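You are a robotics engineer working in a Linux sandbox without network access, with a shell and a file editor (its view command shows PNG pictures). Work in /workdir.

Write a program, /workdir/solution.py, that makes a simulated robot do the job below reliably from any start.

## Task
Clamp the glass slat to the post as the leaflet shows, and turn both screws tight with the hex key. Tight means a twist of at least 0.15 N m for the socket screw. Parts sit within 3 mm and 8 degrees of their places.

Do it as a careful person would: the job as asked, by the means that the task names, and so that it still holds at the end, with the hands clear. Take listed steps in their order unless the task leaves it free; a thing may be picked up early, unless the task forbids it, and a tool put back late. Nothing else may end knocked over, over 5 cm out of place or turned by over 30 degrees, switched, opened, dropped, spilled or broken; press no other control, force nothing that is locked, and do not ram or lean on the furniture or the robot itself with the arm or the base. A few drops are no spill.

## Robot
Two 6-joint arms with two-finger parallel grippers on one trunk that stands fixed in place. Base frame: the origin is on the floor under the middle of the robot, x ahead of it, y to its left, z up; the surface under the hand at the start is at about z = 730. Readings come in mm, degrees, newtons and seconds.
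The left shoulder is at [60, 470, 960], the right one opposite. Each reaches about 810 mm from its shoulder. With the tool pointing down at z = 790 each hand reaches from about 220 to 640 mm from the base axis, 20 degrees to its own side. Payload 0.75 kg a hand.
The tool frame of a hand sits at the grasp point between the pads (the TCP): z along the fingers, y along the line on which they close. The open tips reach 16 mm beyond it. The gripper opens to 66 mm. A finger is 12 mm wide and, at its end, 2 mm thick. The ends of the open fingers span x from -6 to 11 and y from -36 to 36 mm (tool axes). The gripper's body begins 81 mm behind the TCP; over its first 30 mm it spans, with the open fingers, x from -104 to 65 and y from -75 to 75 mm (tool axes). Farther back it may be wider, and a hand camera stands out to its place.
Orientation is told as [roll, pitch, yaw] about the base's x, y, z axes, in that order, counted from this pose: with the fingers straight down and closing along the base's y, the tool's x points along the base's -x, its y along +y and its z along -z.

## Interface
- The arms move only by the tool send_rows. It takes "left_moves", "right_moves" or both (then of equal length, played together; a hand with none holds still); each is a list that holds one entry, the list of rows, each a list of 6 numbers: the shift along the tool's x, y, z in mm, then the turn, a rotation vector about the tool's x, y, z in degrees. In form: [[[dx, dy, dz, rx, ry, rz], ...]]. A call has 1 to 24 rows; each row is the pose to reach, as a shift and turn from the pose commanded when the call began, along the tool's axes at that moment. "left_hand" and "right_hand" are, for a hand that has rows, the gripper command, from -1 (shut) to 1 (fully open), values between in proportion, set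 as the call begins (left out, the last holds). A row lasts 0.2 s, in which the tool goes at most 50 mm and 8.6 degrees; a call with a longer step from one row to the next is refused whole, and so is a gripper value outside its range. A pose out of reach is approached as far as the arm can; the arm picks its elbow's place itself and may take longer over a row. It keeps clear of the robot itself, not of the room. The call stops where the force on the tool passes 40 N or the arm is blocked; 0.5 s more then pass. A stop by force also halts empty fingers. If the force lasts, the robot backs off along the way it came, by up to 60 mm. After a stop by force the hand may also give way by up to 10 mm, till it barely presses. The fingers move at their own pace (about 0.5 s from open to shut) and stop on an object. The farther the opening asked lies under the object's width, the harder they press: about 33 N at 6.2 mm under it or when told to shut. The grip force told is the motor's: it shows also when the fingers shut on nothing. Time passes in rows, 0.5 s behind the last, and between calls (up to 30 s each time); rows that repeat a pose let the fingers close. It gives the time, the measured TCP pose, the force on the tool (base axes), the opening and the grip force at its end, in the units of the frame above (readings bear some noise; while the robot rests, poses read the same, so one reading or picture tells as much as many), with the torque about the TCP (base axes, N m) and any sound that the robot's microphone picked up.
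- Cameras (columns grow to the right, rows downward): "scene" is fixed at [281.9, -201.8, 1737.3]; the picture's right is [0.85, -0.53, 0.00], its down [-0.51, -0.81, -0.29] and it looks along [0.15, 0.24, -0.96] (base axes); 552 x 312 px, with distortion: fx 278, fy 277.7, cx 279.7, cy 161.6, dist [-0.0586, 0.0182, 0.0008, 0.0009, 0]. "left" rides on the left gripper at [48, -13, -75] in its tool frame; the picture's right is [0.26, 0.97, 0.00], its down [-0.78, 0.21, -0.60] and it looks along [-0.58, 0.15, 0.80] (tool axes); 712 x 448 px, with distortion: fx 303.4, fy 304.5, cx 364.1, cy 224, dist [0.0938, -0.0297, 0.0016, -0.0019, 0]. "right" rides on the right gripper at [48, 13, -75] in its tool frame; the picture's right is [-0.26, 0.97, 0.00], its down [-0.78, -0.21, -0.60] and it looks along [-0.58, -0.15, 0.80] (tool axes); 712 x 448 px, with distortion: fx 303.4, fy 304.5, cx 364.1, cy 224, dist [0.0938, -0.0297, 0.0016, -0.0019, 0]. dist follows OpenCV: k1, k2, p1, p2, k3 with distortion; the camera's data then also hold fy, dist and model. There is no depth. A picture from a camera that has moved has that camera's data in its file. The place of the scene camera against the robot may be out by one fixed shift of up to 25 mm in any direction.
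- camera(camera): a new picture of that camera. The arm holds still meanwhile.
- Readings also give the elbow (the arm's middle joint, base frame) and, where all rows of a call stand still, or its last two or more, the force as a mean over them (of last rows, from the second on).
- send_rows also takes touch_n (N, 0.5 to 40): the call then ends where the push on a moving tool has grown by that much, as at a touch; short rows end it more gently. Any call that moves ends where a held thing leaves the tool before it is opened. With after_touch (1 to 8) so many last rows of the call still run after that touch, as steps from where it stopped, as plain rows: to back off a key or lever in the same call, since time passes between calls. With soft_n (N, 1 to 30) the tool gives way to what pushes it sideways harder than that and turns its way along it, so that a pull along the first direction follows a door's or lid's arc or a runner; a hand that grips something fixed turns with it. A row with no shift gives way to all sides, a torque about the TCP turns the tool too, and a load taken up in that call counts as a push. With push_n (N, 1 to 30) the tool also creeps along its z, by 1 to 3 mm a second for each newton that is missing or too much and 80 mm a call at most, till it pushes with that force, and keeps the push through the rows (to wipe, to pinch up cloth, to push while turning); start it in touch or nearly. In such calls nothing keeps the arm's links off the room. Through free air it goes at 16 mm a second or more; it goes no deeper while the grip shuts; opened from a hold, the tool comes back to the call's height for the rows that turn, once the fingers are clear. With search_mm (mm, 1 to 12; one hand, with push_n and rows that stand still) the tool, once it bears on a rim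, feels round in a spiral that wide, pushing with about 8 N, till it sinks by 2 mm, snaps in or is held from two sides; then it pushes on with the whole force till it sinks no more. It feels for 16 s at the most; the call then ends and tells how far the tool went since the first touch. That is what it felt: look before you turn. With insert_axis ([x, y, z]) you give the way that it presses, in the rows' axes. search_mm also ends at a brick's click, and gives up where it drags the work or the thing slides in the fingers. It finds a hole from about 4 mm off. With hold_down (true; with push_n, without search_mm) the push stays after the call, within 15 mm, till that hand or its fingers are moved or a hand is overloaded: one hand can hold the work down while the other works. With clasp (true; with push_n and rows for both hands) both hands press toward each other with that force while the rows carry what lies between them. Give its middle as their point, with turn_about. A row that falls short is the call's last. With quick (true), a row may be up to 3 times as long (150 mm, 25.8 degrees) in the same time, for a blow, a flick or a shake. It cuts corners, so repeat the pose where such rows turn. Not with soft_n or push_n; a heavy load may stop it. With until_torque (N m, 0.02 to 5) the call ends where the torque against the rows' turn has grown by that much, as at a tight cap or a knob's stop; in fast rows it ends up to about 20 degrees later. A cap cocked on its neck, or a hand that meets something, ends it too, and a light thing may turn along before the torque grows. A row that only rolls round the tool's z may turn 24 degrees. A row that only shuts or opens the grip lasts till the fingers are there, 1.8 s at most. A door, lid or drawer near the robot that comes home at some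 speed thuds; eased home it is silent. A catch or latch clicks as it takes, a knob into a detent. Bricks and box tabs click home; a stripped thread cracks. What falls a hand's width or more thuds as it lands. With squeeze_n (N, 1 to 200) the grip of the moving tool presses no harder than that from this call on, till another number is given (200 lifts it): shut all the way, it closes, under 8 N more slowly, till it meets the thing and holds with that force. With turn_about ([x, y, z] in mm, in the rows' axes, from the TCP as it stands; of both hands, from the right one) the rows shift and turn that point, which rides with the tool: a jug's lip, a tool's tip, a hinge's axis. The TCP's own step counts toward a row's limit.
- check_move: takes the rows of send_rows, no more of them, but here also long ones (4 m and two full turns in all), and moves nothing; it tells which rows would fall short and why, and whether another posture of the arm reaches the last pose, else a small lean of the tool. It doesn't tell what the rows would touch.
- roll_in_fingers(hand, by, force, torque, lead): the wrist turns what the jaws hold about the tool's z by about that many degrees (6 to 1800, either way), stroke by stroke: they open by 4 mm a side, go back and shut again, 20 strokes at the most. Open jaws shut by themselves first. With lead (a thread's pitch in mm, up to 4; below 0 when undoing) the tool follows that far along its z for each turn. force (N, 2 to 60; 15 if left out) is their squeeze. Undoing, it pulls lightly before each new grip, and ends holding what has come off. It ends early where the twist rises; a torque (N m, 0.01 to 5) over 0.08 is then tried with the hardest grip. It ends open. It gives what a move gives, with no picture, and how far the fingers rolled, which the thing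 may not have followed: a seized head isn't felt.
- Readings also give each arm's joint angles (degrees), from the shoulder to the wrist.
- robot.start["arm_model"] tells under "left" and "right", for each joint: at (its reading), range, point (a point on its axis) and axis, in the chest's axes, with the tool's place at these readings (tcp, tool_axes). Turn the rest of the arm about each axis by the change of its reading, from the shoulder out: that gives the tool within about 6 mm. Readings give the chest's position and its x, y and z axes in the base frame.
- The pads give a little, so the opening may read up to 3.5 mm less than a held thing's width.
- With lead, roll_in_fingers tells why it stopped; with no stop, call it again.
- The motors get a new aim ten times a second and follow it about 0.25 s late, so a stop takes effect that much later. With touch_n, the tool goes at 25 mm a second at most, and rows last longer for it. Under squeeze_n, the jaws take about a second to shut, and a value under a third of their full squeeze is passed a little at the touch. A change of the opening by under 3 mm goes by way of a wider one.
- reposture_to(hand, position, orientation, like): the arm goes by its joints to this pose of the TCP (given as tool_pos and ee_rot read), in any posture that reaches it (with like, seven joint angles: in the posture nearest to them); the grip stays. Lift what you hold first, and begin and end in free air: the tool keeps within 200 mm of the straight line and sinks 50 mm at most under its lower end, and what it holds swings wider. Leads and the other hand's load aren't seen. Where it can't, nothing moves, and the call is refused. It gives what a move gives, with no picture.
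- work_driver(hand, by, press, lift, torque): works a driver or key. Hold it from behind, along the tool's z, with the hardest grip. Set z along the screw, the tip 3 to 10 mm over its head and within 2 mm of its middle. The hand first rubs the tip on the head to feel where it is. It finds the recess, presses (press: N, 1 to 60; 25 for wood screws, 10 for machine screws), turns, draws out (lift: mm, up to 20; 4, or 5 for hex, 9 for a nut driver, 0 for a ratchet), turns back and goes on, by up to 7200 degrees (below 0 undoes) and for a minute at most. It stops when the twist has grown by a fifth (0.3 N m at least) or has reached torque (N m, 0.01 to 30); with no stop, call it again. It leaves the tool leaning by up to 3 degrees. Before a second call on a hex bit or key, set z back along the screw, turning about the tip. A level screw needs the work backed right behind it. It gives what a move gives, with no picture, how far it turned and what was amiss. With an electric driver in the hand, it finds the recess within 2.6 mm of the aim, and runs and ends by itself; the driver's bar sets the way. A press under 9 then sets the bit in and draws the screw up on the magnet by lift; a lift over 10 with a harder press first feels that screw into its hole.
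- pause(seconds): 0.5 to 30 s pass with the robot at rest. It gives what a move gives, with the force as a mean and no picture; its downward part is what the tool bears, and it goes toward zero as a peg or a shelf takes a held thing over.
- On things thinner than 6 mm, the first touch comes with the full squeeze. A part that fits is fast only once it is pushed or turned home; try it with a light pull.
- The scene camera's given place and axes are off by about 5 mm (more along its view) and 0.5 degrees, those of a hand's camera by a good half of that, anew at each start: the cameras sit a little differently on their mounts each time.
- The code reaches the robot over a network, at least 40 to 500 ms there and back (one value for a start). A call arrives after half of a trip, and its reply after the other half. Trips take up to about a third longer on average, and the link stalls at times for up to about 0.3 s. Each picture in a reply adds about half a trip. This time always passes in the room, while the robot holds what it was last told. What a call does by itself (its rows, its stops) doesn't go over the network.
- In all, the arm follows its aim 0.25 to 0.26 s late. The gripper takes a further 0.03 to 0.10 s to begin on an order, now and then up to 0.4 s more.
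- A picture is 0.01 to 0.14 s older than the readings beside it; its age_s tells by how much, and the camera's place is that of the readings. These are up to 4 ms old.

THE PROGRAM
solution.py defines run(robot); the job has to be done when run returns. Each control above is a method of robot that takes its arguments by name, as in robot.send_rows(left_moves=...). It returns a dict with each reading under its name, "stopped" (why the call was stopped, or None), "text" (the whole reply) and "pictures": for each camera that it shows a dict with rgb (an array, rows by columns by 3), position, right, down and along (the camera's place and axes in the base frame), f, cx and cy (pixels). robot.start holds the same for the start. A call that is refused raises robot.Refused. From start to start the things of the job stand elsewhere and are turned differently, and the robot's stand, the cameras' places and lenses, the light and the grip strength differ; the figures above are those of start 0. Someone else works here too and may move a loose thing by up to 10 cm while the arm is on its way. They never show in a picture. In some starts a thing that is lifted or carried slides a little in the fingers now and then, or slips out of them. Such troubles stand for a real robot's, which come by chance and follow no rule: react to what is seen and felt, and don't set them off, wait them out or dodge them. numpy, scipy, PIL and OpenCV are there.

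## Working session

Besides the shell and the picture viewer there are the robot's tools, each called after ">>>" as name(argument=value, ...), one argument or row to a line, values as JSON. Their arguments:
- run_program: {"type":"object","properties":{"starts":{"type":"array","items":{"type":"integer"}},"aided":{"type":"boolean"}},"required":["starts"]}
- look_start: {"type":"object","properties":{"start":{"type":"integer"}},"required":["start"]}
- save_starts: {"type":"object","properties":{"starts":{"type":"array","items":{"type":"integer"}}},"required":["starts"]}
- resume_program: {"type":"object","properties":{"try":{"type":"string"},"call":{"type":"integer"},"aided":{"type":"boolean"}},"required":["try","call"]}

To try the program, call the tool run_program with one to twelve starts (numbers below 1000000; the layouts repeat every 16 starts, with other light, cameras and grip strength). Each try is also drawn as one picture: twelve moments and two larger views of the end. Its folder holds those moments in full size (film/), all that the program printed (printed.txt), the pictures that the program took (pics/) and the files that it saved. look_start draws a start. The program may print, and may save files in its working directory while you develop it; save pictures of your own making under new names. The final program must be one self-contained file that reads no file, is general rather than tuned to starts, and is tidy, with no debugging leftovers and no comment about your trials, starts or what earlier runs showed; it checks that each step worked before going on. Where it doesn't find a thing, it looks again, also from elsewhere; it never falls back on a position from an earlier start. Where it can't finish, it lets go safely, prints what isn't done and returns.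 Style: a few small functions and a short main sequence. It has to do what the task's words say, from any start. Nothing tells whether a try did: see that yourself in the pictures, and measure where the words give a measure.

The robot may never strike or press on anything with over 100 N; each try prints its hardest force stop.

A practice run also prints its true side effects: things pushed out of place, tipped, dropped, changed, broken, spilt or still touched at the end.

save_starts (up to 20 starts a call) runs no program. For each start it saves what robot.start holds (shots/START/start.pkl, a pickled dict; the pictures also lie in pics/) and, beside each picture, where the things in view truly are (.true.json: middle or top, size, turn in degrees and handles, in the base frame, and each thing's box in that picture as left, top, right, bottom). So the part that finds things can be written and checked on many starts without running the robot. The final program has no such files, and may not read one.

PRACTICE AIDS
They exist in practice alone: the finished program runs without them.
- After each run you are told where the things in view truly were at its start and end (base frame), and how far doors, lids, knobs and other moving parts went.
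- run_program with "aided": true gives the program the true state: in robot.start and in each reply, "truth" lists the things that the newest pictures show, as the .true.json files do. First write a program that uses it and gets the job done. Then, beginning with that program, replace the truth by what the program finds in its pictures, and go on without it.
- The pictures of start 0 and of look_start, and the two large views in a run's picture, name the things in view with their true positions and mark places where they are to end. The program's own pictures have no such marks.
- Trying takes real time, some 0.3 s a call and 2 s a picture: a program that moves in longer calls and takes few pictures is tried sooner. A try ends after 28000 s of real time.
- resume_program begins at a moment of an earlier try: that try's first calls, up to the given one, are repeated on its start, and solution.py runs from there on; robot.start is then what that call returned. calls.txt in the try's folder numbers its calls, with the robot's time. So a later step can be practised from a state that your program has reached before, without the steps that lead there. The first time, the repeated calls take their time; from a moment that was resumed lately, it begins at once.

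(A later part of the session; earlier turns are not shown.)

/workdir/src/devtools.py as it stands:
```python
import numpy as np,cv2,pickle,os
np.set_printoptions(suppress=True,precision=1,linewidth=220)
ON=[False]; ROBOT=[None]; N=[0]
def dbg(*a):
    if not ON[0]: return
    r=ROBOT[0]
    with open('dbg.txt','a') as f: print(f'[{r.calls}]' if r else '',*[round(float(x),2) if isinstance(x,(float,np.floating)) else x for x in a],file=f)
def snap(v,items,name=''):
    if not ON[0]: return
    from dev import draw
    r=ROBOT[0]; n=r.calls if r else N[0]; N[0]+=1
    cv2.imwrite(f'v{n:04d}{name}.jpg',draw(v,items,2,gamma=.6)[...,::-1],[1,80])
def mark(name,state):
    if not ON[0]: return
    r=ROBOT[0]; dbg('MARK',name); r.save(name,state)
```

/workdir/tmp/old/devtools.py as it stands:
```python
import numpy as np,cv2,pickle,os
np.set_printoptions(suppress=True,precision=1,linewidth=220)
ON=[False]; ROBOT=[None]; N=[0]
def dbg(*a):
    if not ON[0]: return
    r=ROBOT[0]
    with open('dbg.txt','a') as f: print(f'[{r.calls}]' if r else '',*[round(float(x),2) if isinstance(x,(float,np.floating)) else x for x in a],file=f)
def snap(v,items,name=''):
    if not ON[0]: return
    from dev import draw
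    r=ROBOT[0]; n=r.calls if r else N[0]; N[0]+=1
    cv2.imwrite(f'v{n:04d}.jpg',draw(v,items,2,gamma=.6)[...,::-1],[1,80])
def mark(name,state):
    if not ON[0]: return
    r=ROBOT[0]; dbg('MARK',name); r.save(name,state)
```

```bash
cd /workdir; cat src/d_arm.py
```

```text
from c_shapes import *

# ---------------------------------------------------------------- an arm (joint angles in degrees)

UPPER, FORE, HAND, BEND = 305.85, 300.0, 199.7, 11.227
DOWN = np.diag([-1.0, 1, -1])
TIP = np.array([2.0, 0, 15.2])                              # between the ends of the fingers, in tool axes
SAG = np.array([0, 0.3, 0.13, 0.68, 0.27, 0]) / 100         # per mm that the hand's weight acts beside a joint
PLAY = np.array([0.18, 0.11, 0.53, 0.16, 0.3, 0.24])        # by which a joint trails its aim
GIVE = np.array([0.03, 0.03, 0.02, 0.05, 0.05, 0]) / 100    # the same for each newton of a load
SHOULDER = np.eye(6)[1]


class Trouble(Exception):
    """The job cannot go on."""


class Mishap(Trouble):
    """A step went wrong in a way that a fresh try may mend."""


def chain(q):
    """The tool's pose from the shoulder, the joints' axes, and a point on each."""
    base = turn(Z, q[0])
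    elbow = base @ turn(Y, q[1] + BEND) @ (0, 0, UPPER)
    fore = base @ turn(Y, q[1] + q[2] - 90)
    wrist = elbow + FORE * fore[:, 0]
    hand = fore @ turn(X, q[3]) @ turn(Y, q[4])
    tool = pose(wrist + HAND * hand[:, 0], hand @ turn(X, q[5]) @ turn(Y, 90))
    axes = np.array([Z, base[:, 1], base[:, 1], fore[:, 0], hand[:, 1], hand[:, 0]])
    return tool, axes, np.array([0 * Z, 0 * Z, elbow, wrist, wrist, wrist])


def joints(T, reach=604.0):
    x, y, z = wrist = T[:3, 3] - HAND * T[:3, 2]
    span = min(np.linalg.norm(wrist), reach)
    base = np.degrees(np.arctan2(y, x))
    rise = np.arctan2(np.hypot(x, y), z) - np.arccos((UPPER ** 2 + span ** 2 - FORE ** 2) / (2 * UPPER * span))
    fold = np.arccos((span ** 2 - UPPER ** 2 - FORE ** 2) / (2 * UPPER * FORE))
    hand = (turn(Z, base) @ turn(Y, np.degrees(rise + fold) - 90)).T @ T[:3, :3] @ turn(Y, -90)
    wrist_angles = (np.arctan2(hand[1, 0], -hand[2, 0]), np.arccos(np.clip(hand[0, 0], -1, 1)),
                    np.arctan2(hand[0, 1], hand[0, 2]))
    return np.r_[base, np.degrees(rise) - BEND, np.degrees(fold) + BEND, np.degrees(wrist_angles)]


def sag_and_play(q, load):
    tool, axes, points = chain(q)
    lever, torque = ((axes * np.cross(carry(tool, (0, 0, z)) - points, -force)).sum(1) for z, force in ((-90, Z), (10, load)))
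    return SAG * lever + GIVE * torque, PLAY + SHOULDER * 0.0022 * abs(lever) + 0.25 * GIVE * abs(torque)


def hand_at(point, yaw, lean=0.0, spot=TIP):
    """The tool pose with its spot at point; at yaw 0 it closes along y and leans its fingers toward +x."""
    rotation = turn(Z, yaw) @ turn(Y, -lean) @ DOWN
    return pose(np.asarray(point) - rotation @ spot, rotation)


class Arm:
    def __init__(self, robot, side):
        self.robot, self.side, self.sign = robot, side, 1 if side == "left" else -1
        self.shoulder = np.array([60.0, 470 * self.sign, 960])
        self.error = np.zeros(9)                            # joint offsets and a shift: from readings to the room
        self.heading = np.zeros(6)                          # the way each joint last went, -1 to 1
        self.load, self.busy = 0 * Z, False                 # the force that the hand exerts (N); whether it holds on
        self.read(robot.start)
        self.anchor()
        mount = pose((48, -13 * self.sign, -75), turn(Z, -90 - 14.84 * self.sign) @ turn(X, 36.62) @ turn(Z, 180))
        view, fingers = View(robot.start["pictures"][side], mount), finger_shape(self.width)
        starts = [view.sweep(fingers, pose(depth * mount[:3, 2])) for depth in range(-9, 10, 3)]
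        self.mount = inv(view.best_fit(fingers, pose(), spread(3, 3, 3, 0.3, 0.3, 0.3), starts)[0]) @ mount

    def read(self, reply):
        rotation = Rotation.from_euler("xyz", reply[self.side + "_ee_rot"], degrees=True).as_matrix() @ DOWN
        self.q = joints(pose(reply[self.side + "_tool_pos"] - self.shoulder, rotation))
        self.width, self.squeeze = reply[self.side + "_width"], reply[self.side + "_grasp_force"]
        self.force = np.array(reply[self.side + "_force"])

    def anchor(self):
        """Reckon the motors' aim anew from where the arm stands."""
        sag, play = sag_and_play(self.q, self.load)
        self.aim = self.q - sag + play * self.heading

    def place(self, q):
        return moved(chain(q + self.error[:6])[0], self.shoulder + self.error[6:])

    def solve(self, T):
        return joints(moved(T, -self.shoulder - self.error[6:]), 597) - self.error[:6]

    @property
    def tool(self):
        return self.place(self.q)

    def strain(self, T):
        """Above 0 where the pose is out of reach, and the lower the more at ease the arm is there."""
        q = self.solve(T)
        span = np.linalg.norm(T[:3, 3] - HAND * T[:3, 2] - self.shoulder - self.error[6:])
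        palm = carry(chain(q)[0], (0, 0, -90)) + self.shoulder
        trunk = min(222 + 28 * min(1, 1.5 * abs(T[0, 1])) - palm[0], 680 - abs(palm[1]))
        return max(span - 592, 230 - span, trunk, 2 * (abs(q[5]) - 163), 2 * (18 - q[4]), 2 * (q[4] - 118), abs(q[3]) - 85)

    def route(self, *goals, pace=45.0):
        """The motors' aims that take the tool through the goals on straight lines."""
        q, aims = self.q, []
        for goal in goals:
            first, last, start = q, self.solve(goal), self.place(q)
            way = twist(start, goal)[:3]
            count = int(max(np.linalg.norm(way) / pace, np.linalg.norm(last - first) / 9)) + 1
            for share in np.arange(1, count + 1) / count:
                before = q
                q = self.solve(pose(start[:3, 3] + share * way, self.place(first + share * (last - first))[:3, :3]))
                self.heading = np.clip(self.heading + (q - before) / 0.2, -1, 1)
                sag, play = sag_and_play(q, self.load)
                aims.append(q - sag + play * self.heading)
        return aims

    def send(self, aims=(), opening=None, **options):
        drive({self: list(aims) or [self.aim]}, {self: opening}, **options)

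    def move(self, *goals, pace=45.0, opening=None):
        self.send(self.route(*goals, pace=pace), opening)
        self.anchor()

    def shift(self, change, rows=4):
        """Turn the joints evenly by a small change, their play taken up on the way."""
        heading = np.clip(self.heading + change / 0.12, -1, 1)
        change = change + 0.8 * sag_and_play(self.q, self.load)[1] * (heading - self.heading)
        self.heading = heading
        self.send([self.aim + change * (row + 1) / rows for row in range(rows)])

    def slacken(self):
        """Note that the motors aim at the very pose in which the arm stands."""
        self.heading = np.clip(np.divide(*sag_and_play(self.q, self.load)), -1, 1)
        self.aim = self.q

    def slopes(self, q, point):
        """The twist of the tool about a point in the room for a degree of each joint."""
        _, axes, points = chain(q + self.error[:6])
        return np.c_[np.radians(np.cross(axes, point - self.shoulder - self.error[6:] - points)), axes].T

    def miss(self, goal, spot=TIP):
        return twist(self.tool @ pose(spot), goal @ pose(spot))

    def correction(self, goal, spot, leeway):
        """The small joint change that best brings the tool to goal, reversing as few joints as it can."""
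        slopes, miss = self.slopes(self.q, carry(self.tool, spot)) / leeway[:, None], self.miss(goal, spot) / leeway
        cost = np.full(6, 0.3)
        for _ in range(3):
            change = np.linalg.solve(slopes.T @ slopes + np.diag(cost), slopes.T @ miss)
            cost = 0.2 + sag_and_play(self.q, self.load)[1] * (1.3 - self.heading * np.sign(change)) / (abs(change) + 0.03)
        return change

    def grip(self, opening, **options):
        self.send([self.aim] * 3, opening, **options)

    def look(self):
        """A view from the hand's camera, with the fingers marked as hiding the room."""
        view = View(self.robot.camera(camera=self.side)["pictures"][self.side], self.mount)
        for side in (-1, 1):
            for hull in FINGER_HULLS:
                corners = carry(inv(self.mount), (hull + (0, self.width / 2, 0)) * (1, side, 1))
                xy = corners[:, :2] / corners[:, 2:]
                pixels = xy * (1 + 0.07 * np.minimum((xy ** 2).sum(1, keepdims=True), 1)) * view.focal + view.centre
                cv2.fillConvexPoly(view.free, cv2.convexHull(np.int32(pixels.round())), 0)
        view.free = cv2.erode(view.free, np.ones((5, 5), np.uint8))
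        view.camera = self.tool @ self.mount
        return view


def drive(routes, openings=None, **options):
    """Play the routes of one or both arms together, in rows as short as the robot asks for."""
    count = max(map(len, routes.values()))
    paths = {arm: [arm.aim, *aims, *[aims[-1]] * (count - len(aims))] for arm, aims in routes.items()}
    rows = []
    for i in range(count):
        steps = [twist(chain(path[i])[0], chain(path[i + 1])[0]) for path in paths.values()]
        parts = int(max(max(np.linalg.norm(step[:3]) / 48, np.linalg.norm(step[3:]) / 8.2) for step in steps)) + 1
        rows += [{arm: path[i] + (path[i + 1] - path[i]) * (k + 1) / parts for arm, path in paths.items()}
                 for k in range(parts)]
    for first in range(0, len(rows), 24):
        batch, call = rows[first:first + 24], dict(options)
        for arm in routes:
            start = inv(chain(arm.aim)[0])
            call[arm.side + "_moves"] = [[twist(pose(), start @ chain(row[arm])[0]).tolist() for row in batch]]
            if (openings or {}).get(arm) is not None:
                call[arm.side + "_hand"] = float(np.clip(openings[arm] / 33 - 1, -1, 1))
        reply = arm.robot.send_rows(**call)
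        short = max(map(float, re.findall(r"short by ([\d.]+) mm", reply["text"])), default=0)
        stop = reply["stopped"] or (short > 8 and "a pose was out of reach")
        for arm in (arm, arm.other):
            arm.aim = batch[-1].get(arm, arm.aim)
            if arm in routes or stop:
                arm.read(reply)
            if stop:
                arm.slacken()
                arm.anchor()
        if stop:
            raise Mishap(stop)
```

```bash
cd /workdir; cat src/f_things.py
```

```text
from e_bench import *

# ---------------------------------------------------------------- the things on the bench, and finding them


class Thing:
    """haunts: where to look first, from the jig. grips: (point for the fingertips, hand's yaw, width), in the thing's
    frame. period: the turn after which it looks the same (0: round). level: its height over the board as laid out.
    sure: the share of its edges that proves it. weight: in N."""

    def __init__(self, name, shape, colour, haunts=(), grips=(), period=360, level=0.0, sure=0.55, weight=0.0, rest=pose()):
        self.name, self.shape, self.colour, self.haunts, self.grips = name, shape, colour, haunts, grips
        self.period, self.level, self.sure, self.weight, self.rest = period, level, sure, weight, rest
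        self.place = None

    def turned(self, T):
        """The poses in which the thing is just as it is at T."""
        return [T @ flat(0, 0, 0, yaw) for yaw in range(0, 360, self.period or 15)]

    def rests(self, level):
        step = int(np.clip(500 / self.shape.radius, 4, 12))
        return [flat(0, 0, level, yaw) @ self.rest for yaw in range(0, self.period or 1, step)]

    def doubt(self, shift):
        """The spread of its pose, where it lies and is known to within shift."""
        rise, tilt = (shift / 2, 1.5 * shift) if self.shape is COVER else (0.1, 0.05)
        return spread(shift, shift, rise, tilt, tilt, min(6, 100 * shift / self.shape.radius))


ACROSS = (90, 270)


def around(point, width, yaws=(0, 180)):
    return [(np.array(point, float), yaw, width) for yaw in yaws]


class Bench:
    def __init__(self, robot):
        self.robot, self.arms = robot, [Arm(robot, "left"), Arm(robot, "right")]
        self.left, self.right = self.arms
        self.left.other, self.right.other = self.right, self.left
        self.home = calibrate(robot, self.arms)
        right = [(-170, -190), (-170, -330), (-170, -40), (-110, -260), (-230, -260), (-190, -110), (-60, -350)]
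        left = [(70, 270), (50, 380), (-110, 380), (110, 330), (-40, 300), (120, 220), (-190, 390)]
        self.jig = Thing("jig", JIG, is_reddish, [(0, 0)], sure=0.5)
        self.jig.place = self.board = self.home
        self.rack = Thing("rack", RACK, is_wood, [(-196, -266)],
                          [grip for y in range(-50, 51, 25) for grip in around((0, y, 1), 28, ACROSS)], 180)
        self.ridges = [Thing("ridge", RIDGE, is_wood, [(x, 315)], around((0, 0, 0), 8, ACROSS), 180) for x in (-67, 21)]
        for ridge in self.ridges:
            ridge.place = self.home @ flat(*ridge.haunts[0], 0)
        self.stand = Thing("key's stand", STAND, is_wood, [(-10, -250)], period=90, sure=0.45)
        self.key = Thing("key", KEY, is_yellow, [(-10, -250)], around((0, 0, 89), 18, ACROSS), 180, sure=0.45, weight=0.5)
        self.post = Thing("post", POST, is_grey, [(-165, -10), (-165, -70), (-165, 50)], around((0, 0, 14), 40, ACROSS), weight=8)
        self.glass = Thing("glass", GLASS, is_green, [(-125, 215)], around((0, 0, -1), 58, ACROSS), 360, 12, 0.5, 2.4)
        self.pins = [Thing("pin", PIN, is_yellow, right, around((0, 0, 15), 8, [0]), 0, sure=0.68) for _ in CLAMPS]
        self.screws = [Thing("screw", SCREW, is_dark, right, around((0, 0, 27.5), 13, [0]), 0, sure=0.65) for _ in CLAMPS]
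        self.pads = [Thing("pad", PAD, is_dark, [(-160, 315)], around((0, 0, 1.8), 40, [0]), 180, 8, 0.7) for _ in CLAMPS]
        self.covers = [Thing("cover", COVER, is_grey, left, around((-8, 0, 7), 44), sure=0.5, weight=1,
                             rest=pose((0, 0, 1.7), turn(Y, -7.4))) for _ in CLAMPS]
        self.things = [self.jig, self.rack, *self.ridges, self.stand, self.key, self.post, self.glass,
                       *self.pins, *self.screws, *self.pads, *self.covers]

    def besides(self, *things):
        return [other for other in self.things if other.place is not None and other not in things]

    def screens(self, thing):
        """What may hide the thing."""
        return [(other.shape, other.place) for other in self.besides(thing, self.glass)]

    def crowd(self, *things):
        """Points on all known things but these."""
        return np.vstack([carry(other.place, other.shape.points) for other in self.besides(*things)])

    # ------------------------------------------------------------ moving clear of things

    def clearance(self, tool, opening, points, load=None, gap=0):
        """How far the hand, and a load (shape, pose in the hand), stay from the points and from the board."""
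        x, y, z = carry(inv(tool), points).T
        back, y = TIP[2] - z, abs(y)
        parts = [(-back, back - 100, -1.2 - 0.36 * back - x, x - 8.5 - 0.2 * back, y - opening / 2 - 2.3 - 0.42 * back, gap / 2 - y),
                 (96 - back, back - 200, -104 - x, x - 65, y - 75), (68 - back, back - 130, 20 - x, x - 76, y - 38)]
        corners = [(-104, 75, -81), (-104, -75, -81), (65, 75, -81), (65, -75, -81), (76, 38, -53), (76, -38, -53)]
        least = min(min(np.max(part, 0).min() for part in parts), carry(tool, corners)[:, 2].min() - BOARD)
        if load:
            shape, held = load
            inside = abs(carry(inv(tool @ held), points) - shape.middle) - (shape.high - shape.low) / 2
            least = min(least, inside.max(1).min())
        return least

    def travel(self, arm, goal, thing=None, opening=None):
        """Go to goal, with the other hand out of the way."""
        if not arm.other.busy:
            self.park(arm.other)
        self.hop(arm, goal, thing, opening)

    def park(self, arm):
        if np.linalg.norm(arm.miss(parking(arm))[:3]) > 60:
            self.hop(arm, parking(arm))

    def hop(self, arm, goal, thing=None, opening=None):
        """Go up, across at a height that clears everything, and down to goal."""
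        start, points = arm.tool, self.crowd(thing)
        load = thing and (thing.shape, inv(start) @ thing.place)
        first, last = arm.q, arm.solve(goal)
        hang = carry(start, TIP)[2] - carry(thing.place, thing.shape.points)[:, 2].min() if thing else 0
        for level in np.arange(BOARD + 50 + hang, 1000, 15):
            a, b = (moved(T, (0, 0, max(0, level - carry(T, TIP)[2]))) for T in (start, goal))
            way = [pose(a[:3, 3] + share * (b - a)[:3, 3], arm.place(first + share * (last - first))[:3, :3])
                   for share in np.linspace(0, 1, 20)]
            if min(self.clearance(T, 66, points, load) for T in way) > (26 if thing else 18):
                break
        pace = 28 - 2 * arm.load[2] if thing else 45
        if a[2, 3] > start[2, 3] + 3:
            arm.move(a, pace=pace / 2)
        arm.move(b, b, goal, pace=pace, opening=opening)
        if thing:
            thing.place = arm.tool @ load[1]

    # ------------------------------------------------------------ looking

    def behold(self, point, distance, number=0, arms=None):
        """A view of the point from the arm that is nearer; each number gives another side."""
        points = self.crowd()
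        for arm in sorted(arms or self.arms, key=lambda arm: np.linalg.norm(point - arm.shoulder)):
            bearing = np.degrees(np.arctan2(*(point - arm.shoulder)[1::-1]))
            for back in range(0, 200, 25):
                stand = vantage(arm, point, distance + back, bearing * 0.6 + (0, 40, -40, 80, -80)[number % 5], 8)
                if stand is not None and self.clearance(stand, 66, points) > 20:
                    self.travel(arm, stand, opening=66)
                    return arm.look()
        return None

    def judge(self, view, thing, guess, doubt, start=None, reaches=(8, 6, 4, 3, 2, 2)):
        """The thing's pose near guess, and how well the view bears it out."""
        T, share = view.fit(thing.shape, guess, doubt, self.screens(thing), reaches, start)
        skin = view.project(carry(T, thing.shape.skin))
        skin = skin[view.shows(skin)]
        coloured = len(skin) == 0 or view.sample(np.float32(view.tint(thing.colour)), skin).mean() > 0.3
        return T, share * coloured

    def recognise(self, view, thing, middle, reach, level):
        """The best pose for the thing that the view offers near middle, and its merit."""
        tried, best = [], (None, 0.0)
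        twins = [other for other in self.besides(thing, self.jig, self.post, *self.ridges) if {other, thing} != {self.key, self.stand}]
        for guess in view.scan(thing.shape, thing.rests(level), middle, reach, view.tint(thing.colour)):
            centre = carry(guess, thing.shape.middle[None])
            if any(other.shape.gap(other.place, centre) < 0 for other in twins) or any(
                    np.linalg.norm(carry(guess, thing.shape.skin) - carry(T, thing.shape.skin), axis=1).max() < 9 for T in tried):
                continue
            tried.append(guess)
            T, merit = self.judge(view, thing, guess, thing.doubt(6), reaches=(9, 7, 5, 4, 3, 2, 2)[2 * (thing.shape.radius < 60):])
            shown = len(view.edges_of(thing.shape, T)[0]) / max(1, len(view.edges_of(thing.shape, T, through=True)[0]))
            best = max(best, (T, merit * min(1, shown / 0.65)), key=lambda one: one[1])
            if len(tried) == 12:
                break
        return best

    def find(self, thing):
        """Look for the thing: where it was last, where it belongs, and then all over the board."""
        last, thing.place = thing.place, None
        spots = [] if last is None else [carry(last, thing.shape.middle)] * 2
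        spots += [carry(self.board, (x, y, 15)) for x, y in list(thing.haunts) * 2]
        spots += [carry(self.board, (x, y, 15)) for x in (-190, 0) for y in (0, -170, 170, -340, 340)]
        for number, spot in enumerate(spots):
            view, level = self.behold(spot, 240 + thing.shape.radius * 0.6, number // max(1, len(thing.haunts))), BOARD + thing.level
            T, merit = self.recognise(view, thing, spot, 150, level) if view else (None, 0)
            dbg("find", thing.name, number, merit, None if T is None else T[:3, 3]); view and snap(view, [] if T is None else [(thing.shape, T)])  #DBG
            if merit > thing.sure - 0.12:
                thing.place, spot = T, carry(T, thing.shape.middle)
                view = self.behold(spot, 150 + thing.shape.radius, number + 1)
                T, merit = self.recognise(view, thing, T[:3, 3], 0 if thing.period == 0 else 60, T[2, 3] - thing.rest[2, 3]) if view else (None, 0)
                dbg("  close", merit, None if T is None else (T[:3, 3], round(yaw_of(T)), round(tilt_of(T)))); view and snap(view, [] if T is None else [(thing.shape, T)])  #DBG
                thing.place = T if merit > thing.sure else None
                if thing.place is not None:
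                    return
        raise Trouble(f"the {thing.name} is not to be found")

    def refit(self, view, thing, shift):
        """Update the pose of a thing that should be within about shift of its place; tell whether it is."""
        doubt = thing.doubt(shift)
        starts = (thing.place, view.sweep(thing.shape, thing.place, self.screens(thing), 6 * shift))
        T, merit = max((self.judge(view, thing, thing.place, doubt, start) for start in starts), key=lambda one: one[1])
        dbg("refit", thing.name, merit, twist(thing.place, T)); snap(view, [(thing.shape, T, self.screens(thing))])  #DBG
        if merit > 0.37:
            thing.place = T
        return merit > 0.37
```

```bash
cd /workdir; cat src/g_handle.py; cat src/h_job.py; cat tmp/steps.py
```

```text
from f_things import *

# ---------------------------------------------------------------- picking up and putting down


def raised(T, height):
    return moved(T, (0, 0, height))


def ease(bench, arm, tool, width, more, points):
    """A cost for this pose of the hand: infinite where it is out of reach or runs into something."""
    strain = arm.strain(tool)
    room = bench.clearance(tool, min(66, width + more), points, gap=width) if strain < 0 else 0
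    return np.inf if room < 1.5 else 0.5 * max(0, strain + 25) + 3 * max(0, 10 - room) + 0.03 * abs(arm.solve(tool)[5])


def plan(bench, arm, thing, goals, grips=None, leans=(0, 8, -8, 16, -16)):
    """The best (tool pose that takes the thing, the one of the goals to set it at, width of the grip), or None."""
    points, options = bench.crowd(thing), []
    for point, yaw, width in grips or thing.grips:
        for lean in leans:
            grip = hand_at(point + (0, 0, 4 * abs(np.sin(np.radians(lean)))), yaw, lean)
            first, last = (min(((ease(bench, arm, T @ grip, width, more, points), T) for T in places), key=lambda one: one[0])
                           for places, more in ((thing.turned(thing.place), 18), (goals, 6)))
            options.append((first[0] + last[0] + abs(lean), first[1], grip, last[1], width))
    best = min(options, key=lambda one: one[0])
    return best[1:] if best[0] < np.inf else None


def home_in(arm, goal, across=1.2, along=1.5, spot=TIP, tries=5, degrees=1.5):
    """Correct until the tool's spot is that near its goal."""
    for _ in range(tries):
        miss = arm.miss(goal, spot)
        if np.hypot(*miss[:2]) < across and abs(miss[2]) < along and np.linalg.norm(miss[3:]) < degrees:
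            return True
        arm.shift(0.85 * arm.correction(goal, spot, np.array([across, across, along, *[degrees] * 3]) / 3), 3)
    return False


def reach_for(bench, arm, thing, grip, width):
    """Bring the open fingers down around the thing, following it by sight."""
    opening = min(66, width + 18)
    tall = carry(thing.place, thing.shape.points)[:, 2].max() - carry(thing.place @ grip, TIP)[2]
    bench.travel(arm, raised(thing.place @ grip, tall + 40), opening=opening)
    for shift, height in ((3, tall + 8), (1.2, 1)):
        if not bench.refit(arm.look(), thing, shift):
            raise Mishap(f"the {thing.name} is not where it was")
        if height == 1:
            home_in(arm, raised(thing.place @ grip, tall + 5), min(2.5, (opening - width) / 6), 3)
        arm.move(raised(thing.place @ grip, height), pace=8 if height > 1 else 4)
    home_in(arm, thing.place @ grip, 1.5, 1.3)
    dbg("reach", thing.name, arm.miss(thing.place @ grip))  #DBG


def close_on(arm, thing, width):
    arm.grip(0, squeeze_n=12)
    arm.grip(0, squeeze_n=200)
    dbg("  width", arm.width, width)  #DBG
    if not width - 4.5 < arm.width < width + 2.5:
        raise Mishap(f"the {thing.name} is not in the hand")


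def take(bench, arm, thing, grip, width, rise=25):
    """Pick the thing up; give its pose in the hand."""
    reach_for(bench, arm, thing, grip, width)
    close_on(arm, thing, width)
    held, start, view = inv(arm.tool) @ thing.place, arm.tool, arm.look()
    held[1, 3] = inv(grip)[1, 3]
    T, merit = view.fit(thing.shape, start @ held, swing(start @ held, start @ pose(TIP), 1.2, 0.4, 0.15, 0.5, 0.7, 0.7))
    dbg("  gripped", merit, twist(held, inv(start) @ T)); snap(view, [(thing.shape, T)])  #DBG
    held, arm.load = inv(start) @ T, thing.weight * Z
    for _ in range(3):
        arm.move(raised(start, rise), pace=6)
        thing.place = arm.tool @ held
        dbg("  lift", arm.miss(raised(start, rise)))  #DBG
        if arm.miss(raised(start, rise))[2] < 10:
            return held
    raise Mishap(f"the {thing.name} does not come up")


def check_hold(bench, arm, thing, held, width, view, shift=0.3):
    """See how the thing sits in the hand now: much as before, unless it has plainly slid or turned."""
    if arm.width < width - 4.5:
        raise Mishap(f"the {thing.name} has left the hand")
    tips, before = arm.tool @ pose(TIP), arm.tool @ held
    fits = [view.fit(thing.shape, before, swing(before, tips, shift, 0.2, 0.15, 0.4, 2 * shift, 0.4))]
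    for slid in range(0, 25, 4):
        guess = raised(before, -slid)
        T, merit = view.fit(thing.shape, guess, swing(guess, tips, shift, 0.2, 2, 0.4, 4, 0.4))
        fits.append((T, merit - 0.08))
    T, merit = max(fits, key=lambda fit: fit[1])
    dbg("hold", thing.name, fits[0][1], merit, arm.width, twist(held, inv(arm.tool) @ T)); snap(view, [(thing.shape, T), (POST, bench.post.place, bench.screens(bench.post))], "h")  #DBG
    thing.place = T if merit > 0.3 else before
    return inv(arm.tool) @ thing.place


def let_go(bench, arm, thing, rise=45):
    """Take the strain off the arm, open the fingers as far as there is room and draw them off upward."""
    arm.load = 0 * Z
    arm.send([arm.q] * 2)
    arm.slacken()
    points = bench.crowd(thing)
    openings = [min(66, arm.width + more) for more in (26, 18, 12)]
    arm.grip(next((opening for opening in openings if bench.clearance(arm.tool, opening, points, gap=arm.width) > 1), min(66, arm.width + 8)))
    dbg("  open", arm.width, arm.force, arm.tool[:3, 3])  #DBG
    goal = raised(arm.tool, rise)
    arm.move(goal, pace=5)
    dbg("  off", arm.miss(goal))  #DBG
    arm.busy = False


def bear_down(arm, degrees):
    """Lower the hand by the shoulder alone, which presses without sliding."""
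    arm.shift(degrees * SHOULDER, 4)


def wiggle(arm, tool, spot, radius):
    """With the wrist, spiral the held spot out and in again round its goal, rocking it a little about the vertical."""
    steer = np.linalg.pinv(arm.slopes(arm.q, carry(arm.tool, spot))[[0, 1, 5], 3:])
    angles = np.arange(1, 23) * np.pi / 4
    sweep = np.c_[np.cos(angles), np.sin(angles), 0.3 * np.sin(1.6 * angles)] * abs(np.sin(angles / 5.5))[:, None] ** 0.7
    centre = arm.miss(tool, spot)[[0, 1, 5]].clip(-3, 3)
    arm.send([arm.aim + np.r_[0, 0, 0, steer @ (centre + radius * one)] for one in sweep])
    arm.heading[3:] = 0


def feel_in(arm, tool, spot, mouth):
    """From just over a mouth that high above the tool's goal, press lightly and wiggle; give how deep the thing went."""
    hover = raised(tool, mouth + 2)
    drift = arm.slopes(arm.q, carry(tool, spot))[:3, 1]
    hover = moved(hover, drift * (1, 1, 0) * 2 / drift[2])
    arm.move(hover, pace=3)
    home_in(arm, hover, 0.9, 1.5, spot, 3, 0.8)
    dbg("  hover", arm.miss(hover, spot))  #DBG
    bear_down(arm, 1.0 + 0.13 * arm.load[2] + 0.12 * -arm.miss(hover, spot)[2])
    for radius in (2.2, 3.2, 4.4, 0):
        dbg("  feel", radius, arm.miss(raised(tool, mouth), spot), arm.force)  #DBG
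        depth = arm.miss(raised(tool, mouth), spot)[2]
        if depth > 0.6 * min(mouth, 8) or not radius:
            return depth
        wiggle(arm, tool, spot, radius)
        if depth > 1.2:
            bear_down(arm, 0.3)


def push_home(arm, tool, spot):
    """Follow the thing straight down to its seat; give the height that is left."""
    for _ in range(4):
        left = -arm.miss(tool, spot)[2]
        arm.send(arm.route(pose(carry(arm.tool, spot) - (0, 0, min(left, 8)), tool[:3, :3]) @ pose(-spot), pace=2))
        bear_down(arm, 0.6)
        dbg("  home", arm.miss(tool, spot), arm.force)  #DBG
        if -arm.miss(tool, spot)[2] < 0.8 or left + arm.miss(tool, spot)[2] < 0.5:
            break
    return -arm.miss(tool, spot)[2]


def seat(bench, arm, thing, held, width, base, where, mouth):
    """Bring the held thing to its place on the base (where, in the base's frame), in through a mouth that high."""
    bench.travel(arm, raised(base.place @ where @ inv(held), mouth + 14), thing)
    for attempt in range(5):
        view = arm.look()
        held = check_hold(bench, arm, thing, held, width, view, 1.5 if attempt else 0.3)
        bench.refit(view, base, 1.5)
        tool, spot = base.place @ where @ inv(held), held[:3, 3]
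        depth = feel_in(arm, tool, spot, mouth)
        if depth > 2.5 and push_home(arm, tool, spot) < 2:
            thing.place = arm.tool @ held
            return
        if thing.period == 0 and depth <= 2.5:
            held = inv(arm.tool) @ raised(arm.tool @ held, depth)
        arm.move(raised(arm.tool, mouth + 10 + arm.miss(tool)[2]), pace=4)
    raise Mishap(f"the {thing.name} does not go in")


def set_down(bench, arm, thing, held, width, goal, base=None):
    """Stand the held thing at goal, on something flat; with a base, goal is in its frame."""
    bench.travel(arm, raised((base.place @ goal if base else goal) @ inv(held), 16), thing)
    view = arm.look()
    held = check_hold(bench, arm, thing, held, width, view)
    if base and bench.refit(view, base, 1.5):
        pass
    tool, spot = (base.place @ goal if base else goal) @ inv(held), held[:3, 3]
    arm.move(raised(tool, 2), pace=3)
    home_in(arm, raised(tool, 2), 0.6 if base else 2.5, 1.5, spot, 6)
    dbg("  hover", arm.miss(raised(tool, 2), spot))  #DBG
    push_home(arm, tool, spot)
    thing.place = arm.tool @ held


def persist(bench, thing, step, *args, tries=4):
    """Do a step with a thing; after a mishap, let go, find the thing again and start over."""
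    for attempt in range(tries):
        try:
            if thing.place is None or attempt:
                bench.find(thing)
            return step(bench, thing, *args)
        except Mishap as mishap:
            dbg("MISHAP", mishap)  #DBG
            reason = mishap
            for arm in bench.arms:
                if arm.squeeze > 3:
                    raise Trouble("dev: holding")
            raise Trouble("dev")
    raise Trouble(str(reason))
from g_handle import *

# ---------------------------------------------------------------- sliding the board


def station(bench):
    """The jig's pose, with the least slide of the board, at which the left hand reaches all from straight above."""
    for y in range(250, 420, 5):
        goal = flat(502, y, BOARD)
        if bench.left.strain(hand_at(carry(goal @ inv(bench.board), bench.stand.place[:3, 3]) + (0, 0, 138), 0)) < -2:
            return goal
    raise Trouble("there is no place for the board within reach")


def hold_board(bench, arm, holds, motion):
    """Close the hand on the handiest of these fixed parts of the board."""
    options = [(np.inf,)]
    for hold in holds:
        points = bench.crowd(hold)
        for point, yaw, width in hold.grips:
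            for lean in (0, 10, 20):
                grip = hand_at(point, yaw, lean)
                if arm.strain(motion @ hold.place @ grip) < -5:
                    options.append((ease(bench, arm, hold.place @ grip, width, 18, points) + lean, hold, grip, width))
    cost, *best = min(options, key=lambda one: one[0])
    if cost == np.inf:
        raise Trouble(f"the {arm.side} hand finds no hold on the board")
    hold, grip, width = best
    reach_for(bench, arm, hold, grip, width)
    bear_down(arm, 0.5)
    close_on(arm, hold, width)
    arm.busy = True
    return hold


def shortfalls(arms, goals):
    """The level shifts of both hands, at the distance that the board keeps them, that best meet their goals."""
    misses = np.array([arm.miss(goal)[:3] for arm, goal in zip(arms, goals)]) * (1, 1, 0)
    apart = unit((goals[0] - goals[1])[:3, 3] * (1, 1, 0))
    return misses - np.outer((misses - misses.mean(0)) @ apart, apart)


def haul(arms, ends):
    """Pull both hands, which hold the board, to their ends; they share the drag evenly and hardly press."""
    way = unit(arms[0].miss(ends[0])[:3] * (1, 1, 0))
    for arm in arms:
        arm.load = 14 * way
    for stretch in (40, 80, *[150] * 8):
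        misses = shortfalls(arms, ends)
        rest = np.linalg.norm(misses, axis=1).max()
        dbg("slide", *misses, [arm.load for arm in arms], [arm.width for arm in arms], [arm.force for arm in arms])  #DBG
        if rest < 2.5:
            return
        goals = [moved(end, miss * min(1, stretch / rest) - arm.miss(end)[:3] * (1, 1, 0)) for arm, end, miss in zip(arms, ends, misses)]
        try:
            drive({arm: arm.route(goal, pace=7) for arm, goal in zip(arms, goals)})
        except Mishap:
            continue
        for arm, miss in zip(arms, shortfalls(arms, goals)):
            excess = (arm.force - arm.other.force) @ way * way
            arm.load = arm.load + 0.9 * miss + 0.35 * excess + 0.7 * (arm.force[2] - 3) * Z


def slide_board(bench, goal):
    """Slide the board, with all that is on it, with both hands until the jig is at goal."""
    motion = goal @ inv(bench.jig.place)
    holds = hold_board(bench, bench.left, bench.ridges, motion), hold_board(bench, bench.right, [bench.rack], motion)
    haul(bench.arms, [motion @ arm.tool for arm in bench.arms])
    bench.board = motion @ bench.board
    for thing in bench.besides():
        thing.place = motion @ thing.place
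    for arm, hold in zip(bench.arms, holds):
        let_go(bench, arm, hold, 70)
    for number in (0, 1):
        bench.refit(bench.behold(bench.jig.place[:3, 3], 280, number, [bench.left]), bench.jig, 3)


# ---------------------------------------------------------------- the steps of the leaflet

def fit_part(bench, thing, base, where, mouth):
    """Take the thing and seat it on the base."""
    arm = bench.left
    way = plan(bench, arm, thing, thing.turned(base.place @ where))
    if way is None:
        raise Trouble(f"no grip serves to fit the {thing.name}")
    thing.place, grip, goal, width = way
    where = inv(base.place) @ goal
    held = take(bench, arm, thing, grip, width)
    if mouth:
        seat(bench, arm, thing, held, width, base, where, mouth)
    else:
        set_down(bench, arm, thing, held, width, where, base)
    let_go(bench, arm, thing)
    view, thing.place = arm.look(), base.place @ where
    if not (bench.refit(view, base, 1.5) and bench.refit(view, thing, 1.5)):
        dbg("NOT SEEN")
    dbg("fitted", thing.name, twist(base.place @ where, thing.place))  #DBG
import sys,time,glob,traceback; sys.path[:0]=['/workdir/tmp','/workdir/src']
from h_job import *
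from logrobot import Log
def steps(b):
    def found():
        for t in (b.stand,b.key,b.rack,b.post,*b.pins,*b.screws,b.glass,*b.pads,*b.covers): b.find(t)
    def slid(): goal=station(b); dbg('station',goal[:3,3]); slide_board(b,goal)
    def post(): persist(b,b.post,fit_part,b.jig,flat(45,0,18),11)
    def pins():
        for pin,y in zip(b.pins,CLAMPS): persist(b,pin,fit_part,b.post,flat(-62,y,2.5),7.5)
    def pads():
        for t,y in zip(b.pads,CLAMPS): persist(b,t,fit_part,b.post,flat(-62,y,10),17.5)
    def glass(): persist(b,b.glass,fit_part,b.post,flat(-76.5,0,16),11.5)
    def covers():
        for t,y in zip(b.covers,CLAMPS): persist(b,t,fit_part,b.post,flat(-33,y,20),0)
    def screws():
        for t,y in zip(b.screws,CLAMPS): persist(b,t,fit_part,b.post,flat(-33,y,20),20)
    return [found,slid,post,pins,pads,glass,covers,screws]
FLATTEN=True
def refresh(b):
    """give a pickled bench the current definitions of its things"""
    import f_things
    keep=f_things.calibrate,f_things.Arm
    arms=iter(b.arms); f_things.calibrate=lambda *a:b.home; f_things.Arm=lambda *a:next(arms)
    new=Bench(b.robot); f_things.calibrate,f_things.Arm=keep
    for old,t in zip(b.things,new.things): t.place=old.place
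    new.board=b.board; new.home=b.home
    for k,v in b.__dict__.items(): new.__dict__.setdefault(k,v)
    b.__dict__=new.__dict__
    for a in b.arms: a.load=a.load*Z
    if FLATTEN:
        for t in b.things:
            if t.place is not None and t.shape is not COVER:
                z=t.place[2,3]; z=760 if t is b.post and z>750 else BOARD+t.level if z<756 else z
                t.place=flat(*t.place[:2,3],z,yaw_of(t.place))
def go(robot,state=None,until=None,steps=steps):
    try:
        if state:
            path=glob.glob('/workdir/runs/'+state+'.pkl')[0]; n,done=path[:-4].split('_')[-2:]
            robot=Log(robot,int(n)); b=robot.load(path); refresh(b)
        else: robot=Log(robot); b=Bench(robot); mark('cal',b); done='cal'
        todo=steps(b); names=['cal']+[f.__name__ for f in todo]
        for f in todo[names.index(done):]:
            f(); mark(f.__name__,b)
            if f.__name__==until: break
    except Exception: dbg('CRASH',' '.join(l.strip()[-40:] for l in traceback.format_exc().split('\n') if 'File' in l)[-330:],traceback.format_exc().split('\n')[-2])
    dbg('cpu',time.process_time())
```

```bash
cd /workdir; cat src/a_geometry.py src/b_vision.py
```

```text
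import copy
import re

import cv2
import numpy as np
from scipy.spatial.transform import Rotation

from devtools import dbg, snap, mark  #DBG
cv2.setNumThreads(1)
X, Y, Z = np.eye(3)


# ---------------------------------------------------------------- poses (4 x 4, mm)

def turn(axis, degrees):
    return cv2.Rodrigues(np.radians(np.asarray(axis, float) * degrees))[0]


def pose(position=(0, 0, 0), rotation=np.eye(3)):
    T = np.eye(4)
    T[:3, :3], T[:3, 3] = rotation, position
    return T


def flat(x, y, z, yaw=0.0):
    return pose((x, y, z), turn(Z, yaw))


def inv(T):
    return pose(-T[:3, :3].T @ T[:3, 3], T[:3, :3].T)


def carry(T, points):
    return np.asarray(points, float) @ T[:3, :3].T + T[:3, 3]


def unit(v):
    return v / (np.linalg.norm(v, axis=-1, keepdims=True) + 1e-12)


def yaw_of(T):
    return np.degrees(np.arctan2(T[1, 0], T[0, 0]))


def tilt_of(T):
    return np.degrees(np.arccos(np.clip(T[2, 2], -1, 1)))


def wrap(degrees, period=360):
    return (degrees + period / 2) % period - period / 2


def twist(T, goal):
    """Shift (mm) and turn (degrees, about T's origin, in base axes) that lead from T to goal."""
    spin = Rotation.from_matrix(goal[:3, :3] @ T[:3, :3].T).as_rotvec(degrees=True)
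    return np.r_[goal[:3, 3] - T[:3, 3], spin]


def moved(T, by):
    by = np.r_[by, 0, 0, 0]
    return pose(T[:3, 3] + by[:3], turn(by[3:6], 1) @ T[:3, :3])
from a_geometry import *


# ---------------------------------------------------------------- shapes and their fit to a picture

class Shape:
    """Sample points on the edges of a rigid thing, and the blocks that hide what lies behind it."""

    def __init__(self, spacing=3.0):
        self.spacing, self.blocks = spacing, []
        self.edges = np.zeros((0, 14))          # point, tangent, two face normals, rounding, weight

    def add(self, points, tangents, face_a, face_b, rounding=0.0, weight=1.0):
        n = len(points)
        columns = [np.broadcast_to(np.asarray(v, float), (n, 3)) for v in (points, tangents, face_a, face_b)]
        self.edges = np.vstack([self.edges, np.hstack(columns + [np.full((n, 2), (rounding, weight))])])
        return self

    def line(self, a, b, face_a, face_b, rounding=0.0, weight=1.0, count=None):
        a, b = np.array(a, float), np.array(b, float)
        count = count or max(2, round(np.linalg.norm(b - a) / self.spacing))
        points = a + (b - a) * ((np.arange(count) + 0.5) / count)[:, None]
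        return self.add(points, unit(b - a), face_a, face_b, rounding, weight)

    def box(self, low, high, rounding=0.0, weight=1.0):
        self.blocks.append((np.add(low, 0.3 * rounding), np.subtract(high, 0.3 * rounding)))
        ends = np.array([low, high], float) + [[rounding], [-rounding]]
        for k in range(3):
            i, j = (k + 1) % 3, (k + 2) % 3
            for u in (0, 1):
                for v in (0, 1):
                    a = np.zeros(3)
                    a[i], a[j], a[k] = ends[u, i], ends[v, j], ends[0, k]
                    b = a + np.eye(3)[k] * (ends[1, k] - ends[0, k])
                    self.line(a, b, np.eye(3)[i] * (2 * u - 1), np.eye(3)[j] * (2 * v - 1), rounding, weight)
        return self

    def ring(self, centre, radius, face=Z, outer=False, weight=1.0, count=20):
        """The rim of a hole, or with outer the end of a rod."""
        angle = np.arange(count) * 2 * np.pi / count
        out = np.c_[np.cos(angle), np.sin(angle), np.zeros(count)]
        return self.add(centre + radius * out, np.cross(Z, out), face, out if outer else face, 0, weight)

    def rod(self, x, y, low, high, radius, weight=1.0):
        for side in (radius, -radius):
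            self.line((x, y, low), (x, y, high), (0, 0, 0), (0, 0, 0), side, weight)
        return self

    def done(self, *skin):
        """Finish the shape with some points that show its colour."""
        self.skin, self.points = np.array(skin, float), self.edges[:, :3]
        self.low, self.high = self.points.min(0), self.points.max(0)
        self.middle, self.radius = (self.low + self.high) / 2, np.linalg.norm(self.high - self.low) / 2
        return self

    def faint(self, where):
        """Count little on the edges whose points (x, y, z) pass the test."""
        self.edges[where(*self.edges[:, :3].T), 13] *= 0.15
        return self

    def gap(self, T, points):
        """How near the points come to the shape's footprint at T."""
        return (abs(carry(inv(T), points) - self.middle) - (self.high - self.low) / 2)[:, :2].max(1).min()

    def outline(self, eye):
        """Points and tangents of the edges as they show from eye, and their weights (0: hidden)."""
        point, tangent, face_a, face_b = (self.edges[:, i:i + 3] for i in (0, 3, 6, 9))
        rounding, weight = self.edges[:, 12], self.edges[:, 13]
        view = unit(eye - point)
        a, b = (face_a * view).sum(1), (face_b * view).sum(1)
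        rod = ~face_a.any(1)
        across, middle = unit(np.cross(tangent, view)), unit(face_a + face_b)
        across *= np.where((across * middle).sum(1) < 0, -1, 1)[:, None]
        crease = (a > 0) & (b > 0)
        point = point + rounding[:, None] * np.where(crease[:, None], middle, across)
        shown = rod | (np.maximum(a, b) > 0.05)
        return point, tangent, weight * shown * np.where(crease & (rounding > 0.8), 0.2, 1) * ~self.hides(eye, point)

    def hides(self, eye, points, margin=-0.25):
        hidden = np.zeros(len(points), bool)
        step = 1 / (eye - points + 1e-9)
        for low, high in self.blocks:
            a, b = (low - margin - points) * step, (high + margin - points) * step
            enter, leave = np.minimum(a, b).max(1), np.maximum(a, b).min(1)
            hidden |= (enter < leave) & (leave > 0) & (enter < 1)
        return hidden


class View:
    """A picture, the pose of its camera, and which pixels show the room rather than the fingers."""

    def __init__(self, picture, camera=None):
        self.rgb = np.asarray(picture["rgb"], np.float32)
        self.focal = np.array([picture["f"], picture.get("fy", picture["f"])])
        self.centre = np.array([picture["cx"], picture["cy"]])
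        self.dist = np.array(picture.get("dist", np.zeros(5)), float)
        axes = np.array([picture["right"], picture["down"], picture["along"]], float).T
        self.camera = pose(picture["position"], Rotation.from_matrix(axes).as_matrix()) if camera is None else camera
        self.free = np.ones(self.rgb.shape[:2], np.uint8)
        self.tone = cv2.GaussianBlur(60 * np.log(self.rgb + 25), (0, 0), 0.7)

    def tint(self, colour):
        return colour(*np.moveaxis(self.rgb + 8, -1, 0)) & (self.free > 0)

    def only(self, mask):
        """The same view with no edges but those of the mask."""
        view = copy.copy(self)
        view.tone = cv2.GaussianBlur(np.float32(mask) * 60, (0, 0), 1.5)[..., None].repeat(2, 2)
        return view

    def project(self, points):
        p = carry(inv(self.camera), points)
        xy = np.clip(p[..., :2] / np.maximum(p[..., 2:], 1), -1.7, 1.7)
        x, y = xy[..., 0], xy[..., 1]
        k1, k2, p1, p2, k3 = self.dist
        r = x * x + y * y
        gain = 1 + r * (k1 + r * (k2 + r * k3))
        bent = np.stack([x * gain + 2 * p1 * x * y + p2 * (r + 2 * x * x),
                         y * gain + p1 * (r + 2 * y * y) + 2 * p2 * x * y], -1)
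        return np.where((r < 2.5)[..., None] & (p[..., 2:] > 1), bent * self.focal + self.centre, -99)

    def rays(self, pixels):
        seen = (np.asarray(pixels, float).reshape(-1, 1, 2) - self.centre) / self.focal
        xy = cv2.undistortPoints(seen, np.eye(3), self.dist).reshape(-1, 2)
        return unit(np.c_[xy, np.ones(len(xy))] @ self.camera[:3, :3].T)

    def on_plane(self, pixels, z):
        eye, rays = self.camera[:3, 3], self.rays(pixels)
        return eye + rays * ((z - eye[2]) / np.minimum(rays[:, 2:], -0.05))

    def sample(self, image, pixels, mode=cv2.INTER_LINEAR):
        grid = np.asarray(pixels, np.float32)
        found = cv2.remap(image, grid.reshape(len(grid), -1, 2), None, mode)
        return found.reshape(grid.shape[:-1] + image.shape[2:])

    def shows(self, pixels, border=4):
        inside = ((pixels > border) & (pixels < np.array(self.free.shape[::-1]) - 1 - border)).all(-1)
        return inside & (self.sample(self.free, pixels, cv2.INTER_NEAREST) > 0)

    def edges_of(self, shape, T, others=(), through=False):
        """The shape's visible edge points in the room, their pixels, normals in the picture and weights."""
        eye = self.camera[:3, 3]
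        points, tangents, weight = shape.outline(carry(inv(T), eye))
        points, tangents = carry(T, points), tangents @ T[:3, :3].T
        pixels = self.project(points)
        along = self.project(points + 0.5 * tangents) - pixels
        keep = (weight > 0) & (self.shows(pixels) | through & (pixels[:, 0] != -99)) & (np.linalg.norm(along, axis=1) > 0.08)
        for other, place in others:
            keep &= ~other.hides(carry(inv(place), eye), carry(inv(place), points), 0.3)
        self.kept = keep
        return points[keep], pixels[keep], unit(along[keep]) @ [[0, 1], [-1, 0]], weight[keep]

    def steps(self, pixels, normals, reach):
        """Offsets along the normals, and how sharply the picture changes across each (0 to 1)."""
        offsets = np.arange(-reach - 1, reach + 1.01, 0.5)
        line = pixels[:, None] + offsets[:, None] * normals[:, None]
        side = normals[:, None] @ [[0, 1.5], [-1.5, 0]]
        tone = sum(self.sample(self.tone, line + k * side) for k in (-1, 0, 1)) / 3
        change = np.sqrt(((tone[:, 2:] - tone[:, :-2]) ** 2).mean(2))
        return offsets[1:-1], change * self.shows(line[:, 1:-1], 2)

    def match(self, pixels, normals, reach):
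        """For each edge point, the offset to the likeliest edge of the picture, and its strength."""
        offsets, change = self.steps(pixels, normals, reach)
        left, mid, right = change[:, :-2], change[:, 1:-1], change[:, 2:]
        peak = (mid >= left) & (mid > right) & (left > 0) & (right > 0)
        strength = peak * mid ** 2 / (mid ** 2 + 6)
        best = (strength * mid ** 0.3 * np.exp(-(offsets[1:-1] / reach) ** 2)).argmax(1)
        at = np.arange(len(best)), best
        bend = np.minimum(left[at] - 2 * mid[at] + right[at], -1e-6)
        return offsets[1:-1][best] + np.clip(0.25 * (left[at] - right[at]) / bend, -0.3, 0.3), strength[at]

    def slopes(self, points, normals, origin):
        """How far each edge point moves along its normal per mm and per degree of a twist about origin."""
        here = self.project(points)
        shift = np.stack([((self.project(points + 0.1 * e) - here) * normals).sum(1) for e in (X, Y, Z)], 1) * 10
        return np.c_[shift, np.radians(np.cross(points - origin, shift))]

    def fit(self, shape, guess, spread, others=(), reaches=(8, 6, 4, 3, 2, 2), start=None):
        """The pose near guess (spread: its covariance) that lays the shape on the picture's edges, and the
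        share of its visible edges that are found."""
        prior = np.linalg.inv(spread + 1e-6 * np.eye(6))
        T = guess if start is None else start
        for reach in reaches:
            points, pixels, normals, weight = self.edges_of(shape, T, others)
            if len(points) < 8:
                return guess, 0.0
            offset, strength = self.match(pixels, normals, reach)
            slope, step = self.slopes(points, normals, T[:3, 3]), np.zeros(6)
            for scale in (0.6, 0.4, 0.25):
                trust = weight * strength / (1 + ((offset - slope @ step) / (scale * reach)) ** 2) ** 2 * 2 / reach
                step = np.linalg.solve(slope.T @ (trust[:, None] * slope) + prior,
                                       slope.T @ (trust * offset) + prior @ twist(T, guess))
            T = moved(T, step)
        hit = strength * (abs(offset - slope @ step) < 1.2)
        return T, (weight * hit).sum() / (weight.sum() + 3)

    def best_fit(self, shape, guess, spread, starts, others=()):
        return max((self.fit(shape, guess, spread, others, start=start) for start in starts), key=lambda fit: fit[1])

    def sweep(self, shape, T, others=(), reach=30):
        """T shifted across the view to where its outline best meets the picture's edges."""
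        points, pixels, normals, weight = self.edges_of(shape, T, others)
        if len(points) < 8:
            return T
        offsets, change = self.steps(pixels, normals, 1.5 * reach)
        change = cv2.GaussianBlur(change ** 2 / (change ** 2 + 12), (0, 0), sigmaX=2.5, sigmaY=0.01)
        axis = np.arange(-reach, reach + 1, 1.5)
        shifts = np.stack(np.meshgrid(axis, axis), -1).reshape(-1, 2)
        column = np.clip(np.rint((shifts @ normals.T - offsets[0]) * 2).astype(int), 0, len(offsets) - 1)
        score = change[np.arange(len(points)), column] @ weight * (1 - 0.1 * (shifts ** 2).sum(1) / reach ** 2)
        middle = np.median(pixels, 0)
        a, b = self.rays([middle, middle + shifts[score.argmax()]])
        return moved(T, (b - a) * np.median(np.linalg.norm(points - self.camera[:3, 3], axis=1)))

    def creases(self, grain):
        """How plain an edge is near each cell of grain pixels, for eight directions of its normal."""
        dx, dy = (cv2.Sobel(self.tone, cv2.CV_32F, *order, scale=1 / 8) for order in ((1, 0), (0, 1)))
        xx, yy, xy = (dx * dx).mean(2), (dy * dy).mean(2), (dx * dy).mean(2)
        angle, plain = np.arctan2(2 * xy, xx - yy) / 2, self.free * (xx + yy) / (xx + yy + 6)
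        plain[[0, -1]] = plain[:, [0, -1]] = 0
        maps = [cv2.dilate(plain * np.cos(angle - k * np.pi / 8) ** 8, np.ones((grain + 1, grain + 1))) for k in range(8)]
        return np.array([cv2.blur(np.float32(one), (grain + 1, grain + 1))[::grain, ::grain] for one in maps])

    def scan(self, shape, rests, middle, reach, tint):
        """Rough poses of a shape that lies in one of the rests within reach of middle, the likeliest first."""
        grain = int(np.clip(shape.radius / 12, 2, 6))
        creases, tint, found = self.creases(grain), cv2.blur(np.float32(tint), (3, 3))[::grain, ::grain], []
        offsets = square(5 * grain + 15, 1.3 * grain)

        def cells(points):
            at = np.rint(self.project(points + offsets[:, None]) / grain).astype(int)
            return np.clip(at[..., 1], 0, len(tint) - 1), np.clip(at[..., 0], 0, tint.shape[1] - 1)

        for spot in square(reach, 10 * grain + 30) + (*middle[:2], 0):
            origin = spot + (0, 0, rests[0][2, 3])
            if np.linalg.norm(origin - self.camera[:3, 3]) > 480 or (abs(self.project(origin) - self.centre) > self.centre + 30).any():
                continue
            for rest in rests:
                T = moved(rest, spot)
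                points, _, normals, weight = self.edges_of(shape, T, through=True)
                if len(points) > 8:
                    points, normals, weight = (v[::1 + len(v) // 70] for v in (points, normals, weight))
                    bins = np.rint(np.arctan2(normals[:, 1], normals[:, 0]) * 8 / np.pi).astype(int) % 8
                    score = creases[(bins, *cells(points))] @ weight / weight.sum()
                    score *= 0.2 + tint[cells(carry(T, shape.skin))].mean(1)
                    found.append((score.max(), moved(T, offsets[score.argmax()])))
        return [T for _, T in sorted(found, key=lambda one: -one[0])]


def square(half, step):
    axis = np.arange(-(half // step), half // step + 1) * step
    return np.stack(np.meshgrid(axis, axis, 0.0), -1).reshape(-1, 3)


def spread(*sigmas):
    return np.diag(np.square(np.array(sigmas, float)))


def swing(T, frame, *sigmas):
    """The covariance of T that comes of shifts along, and turns about, the axes of a frame."""
    lever = np.eye(6)
    lever[:3, 3:] = np.radians(np.cross(np.eye(3), T[:3, 3] - frame[:3, 3])).T
    lever = lever @ np.kron(np.eye(2), frame[:3, :3])
    return lever @ spread(*sigmas) @ lever.T
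```

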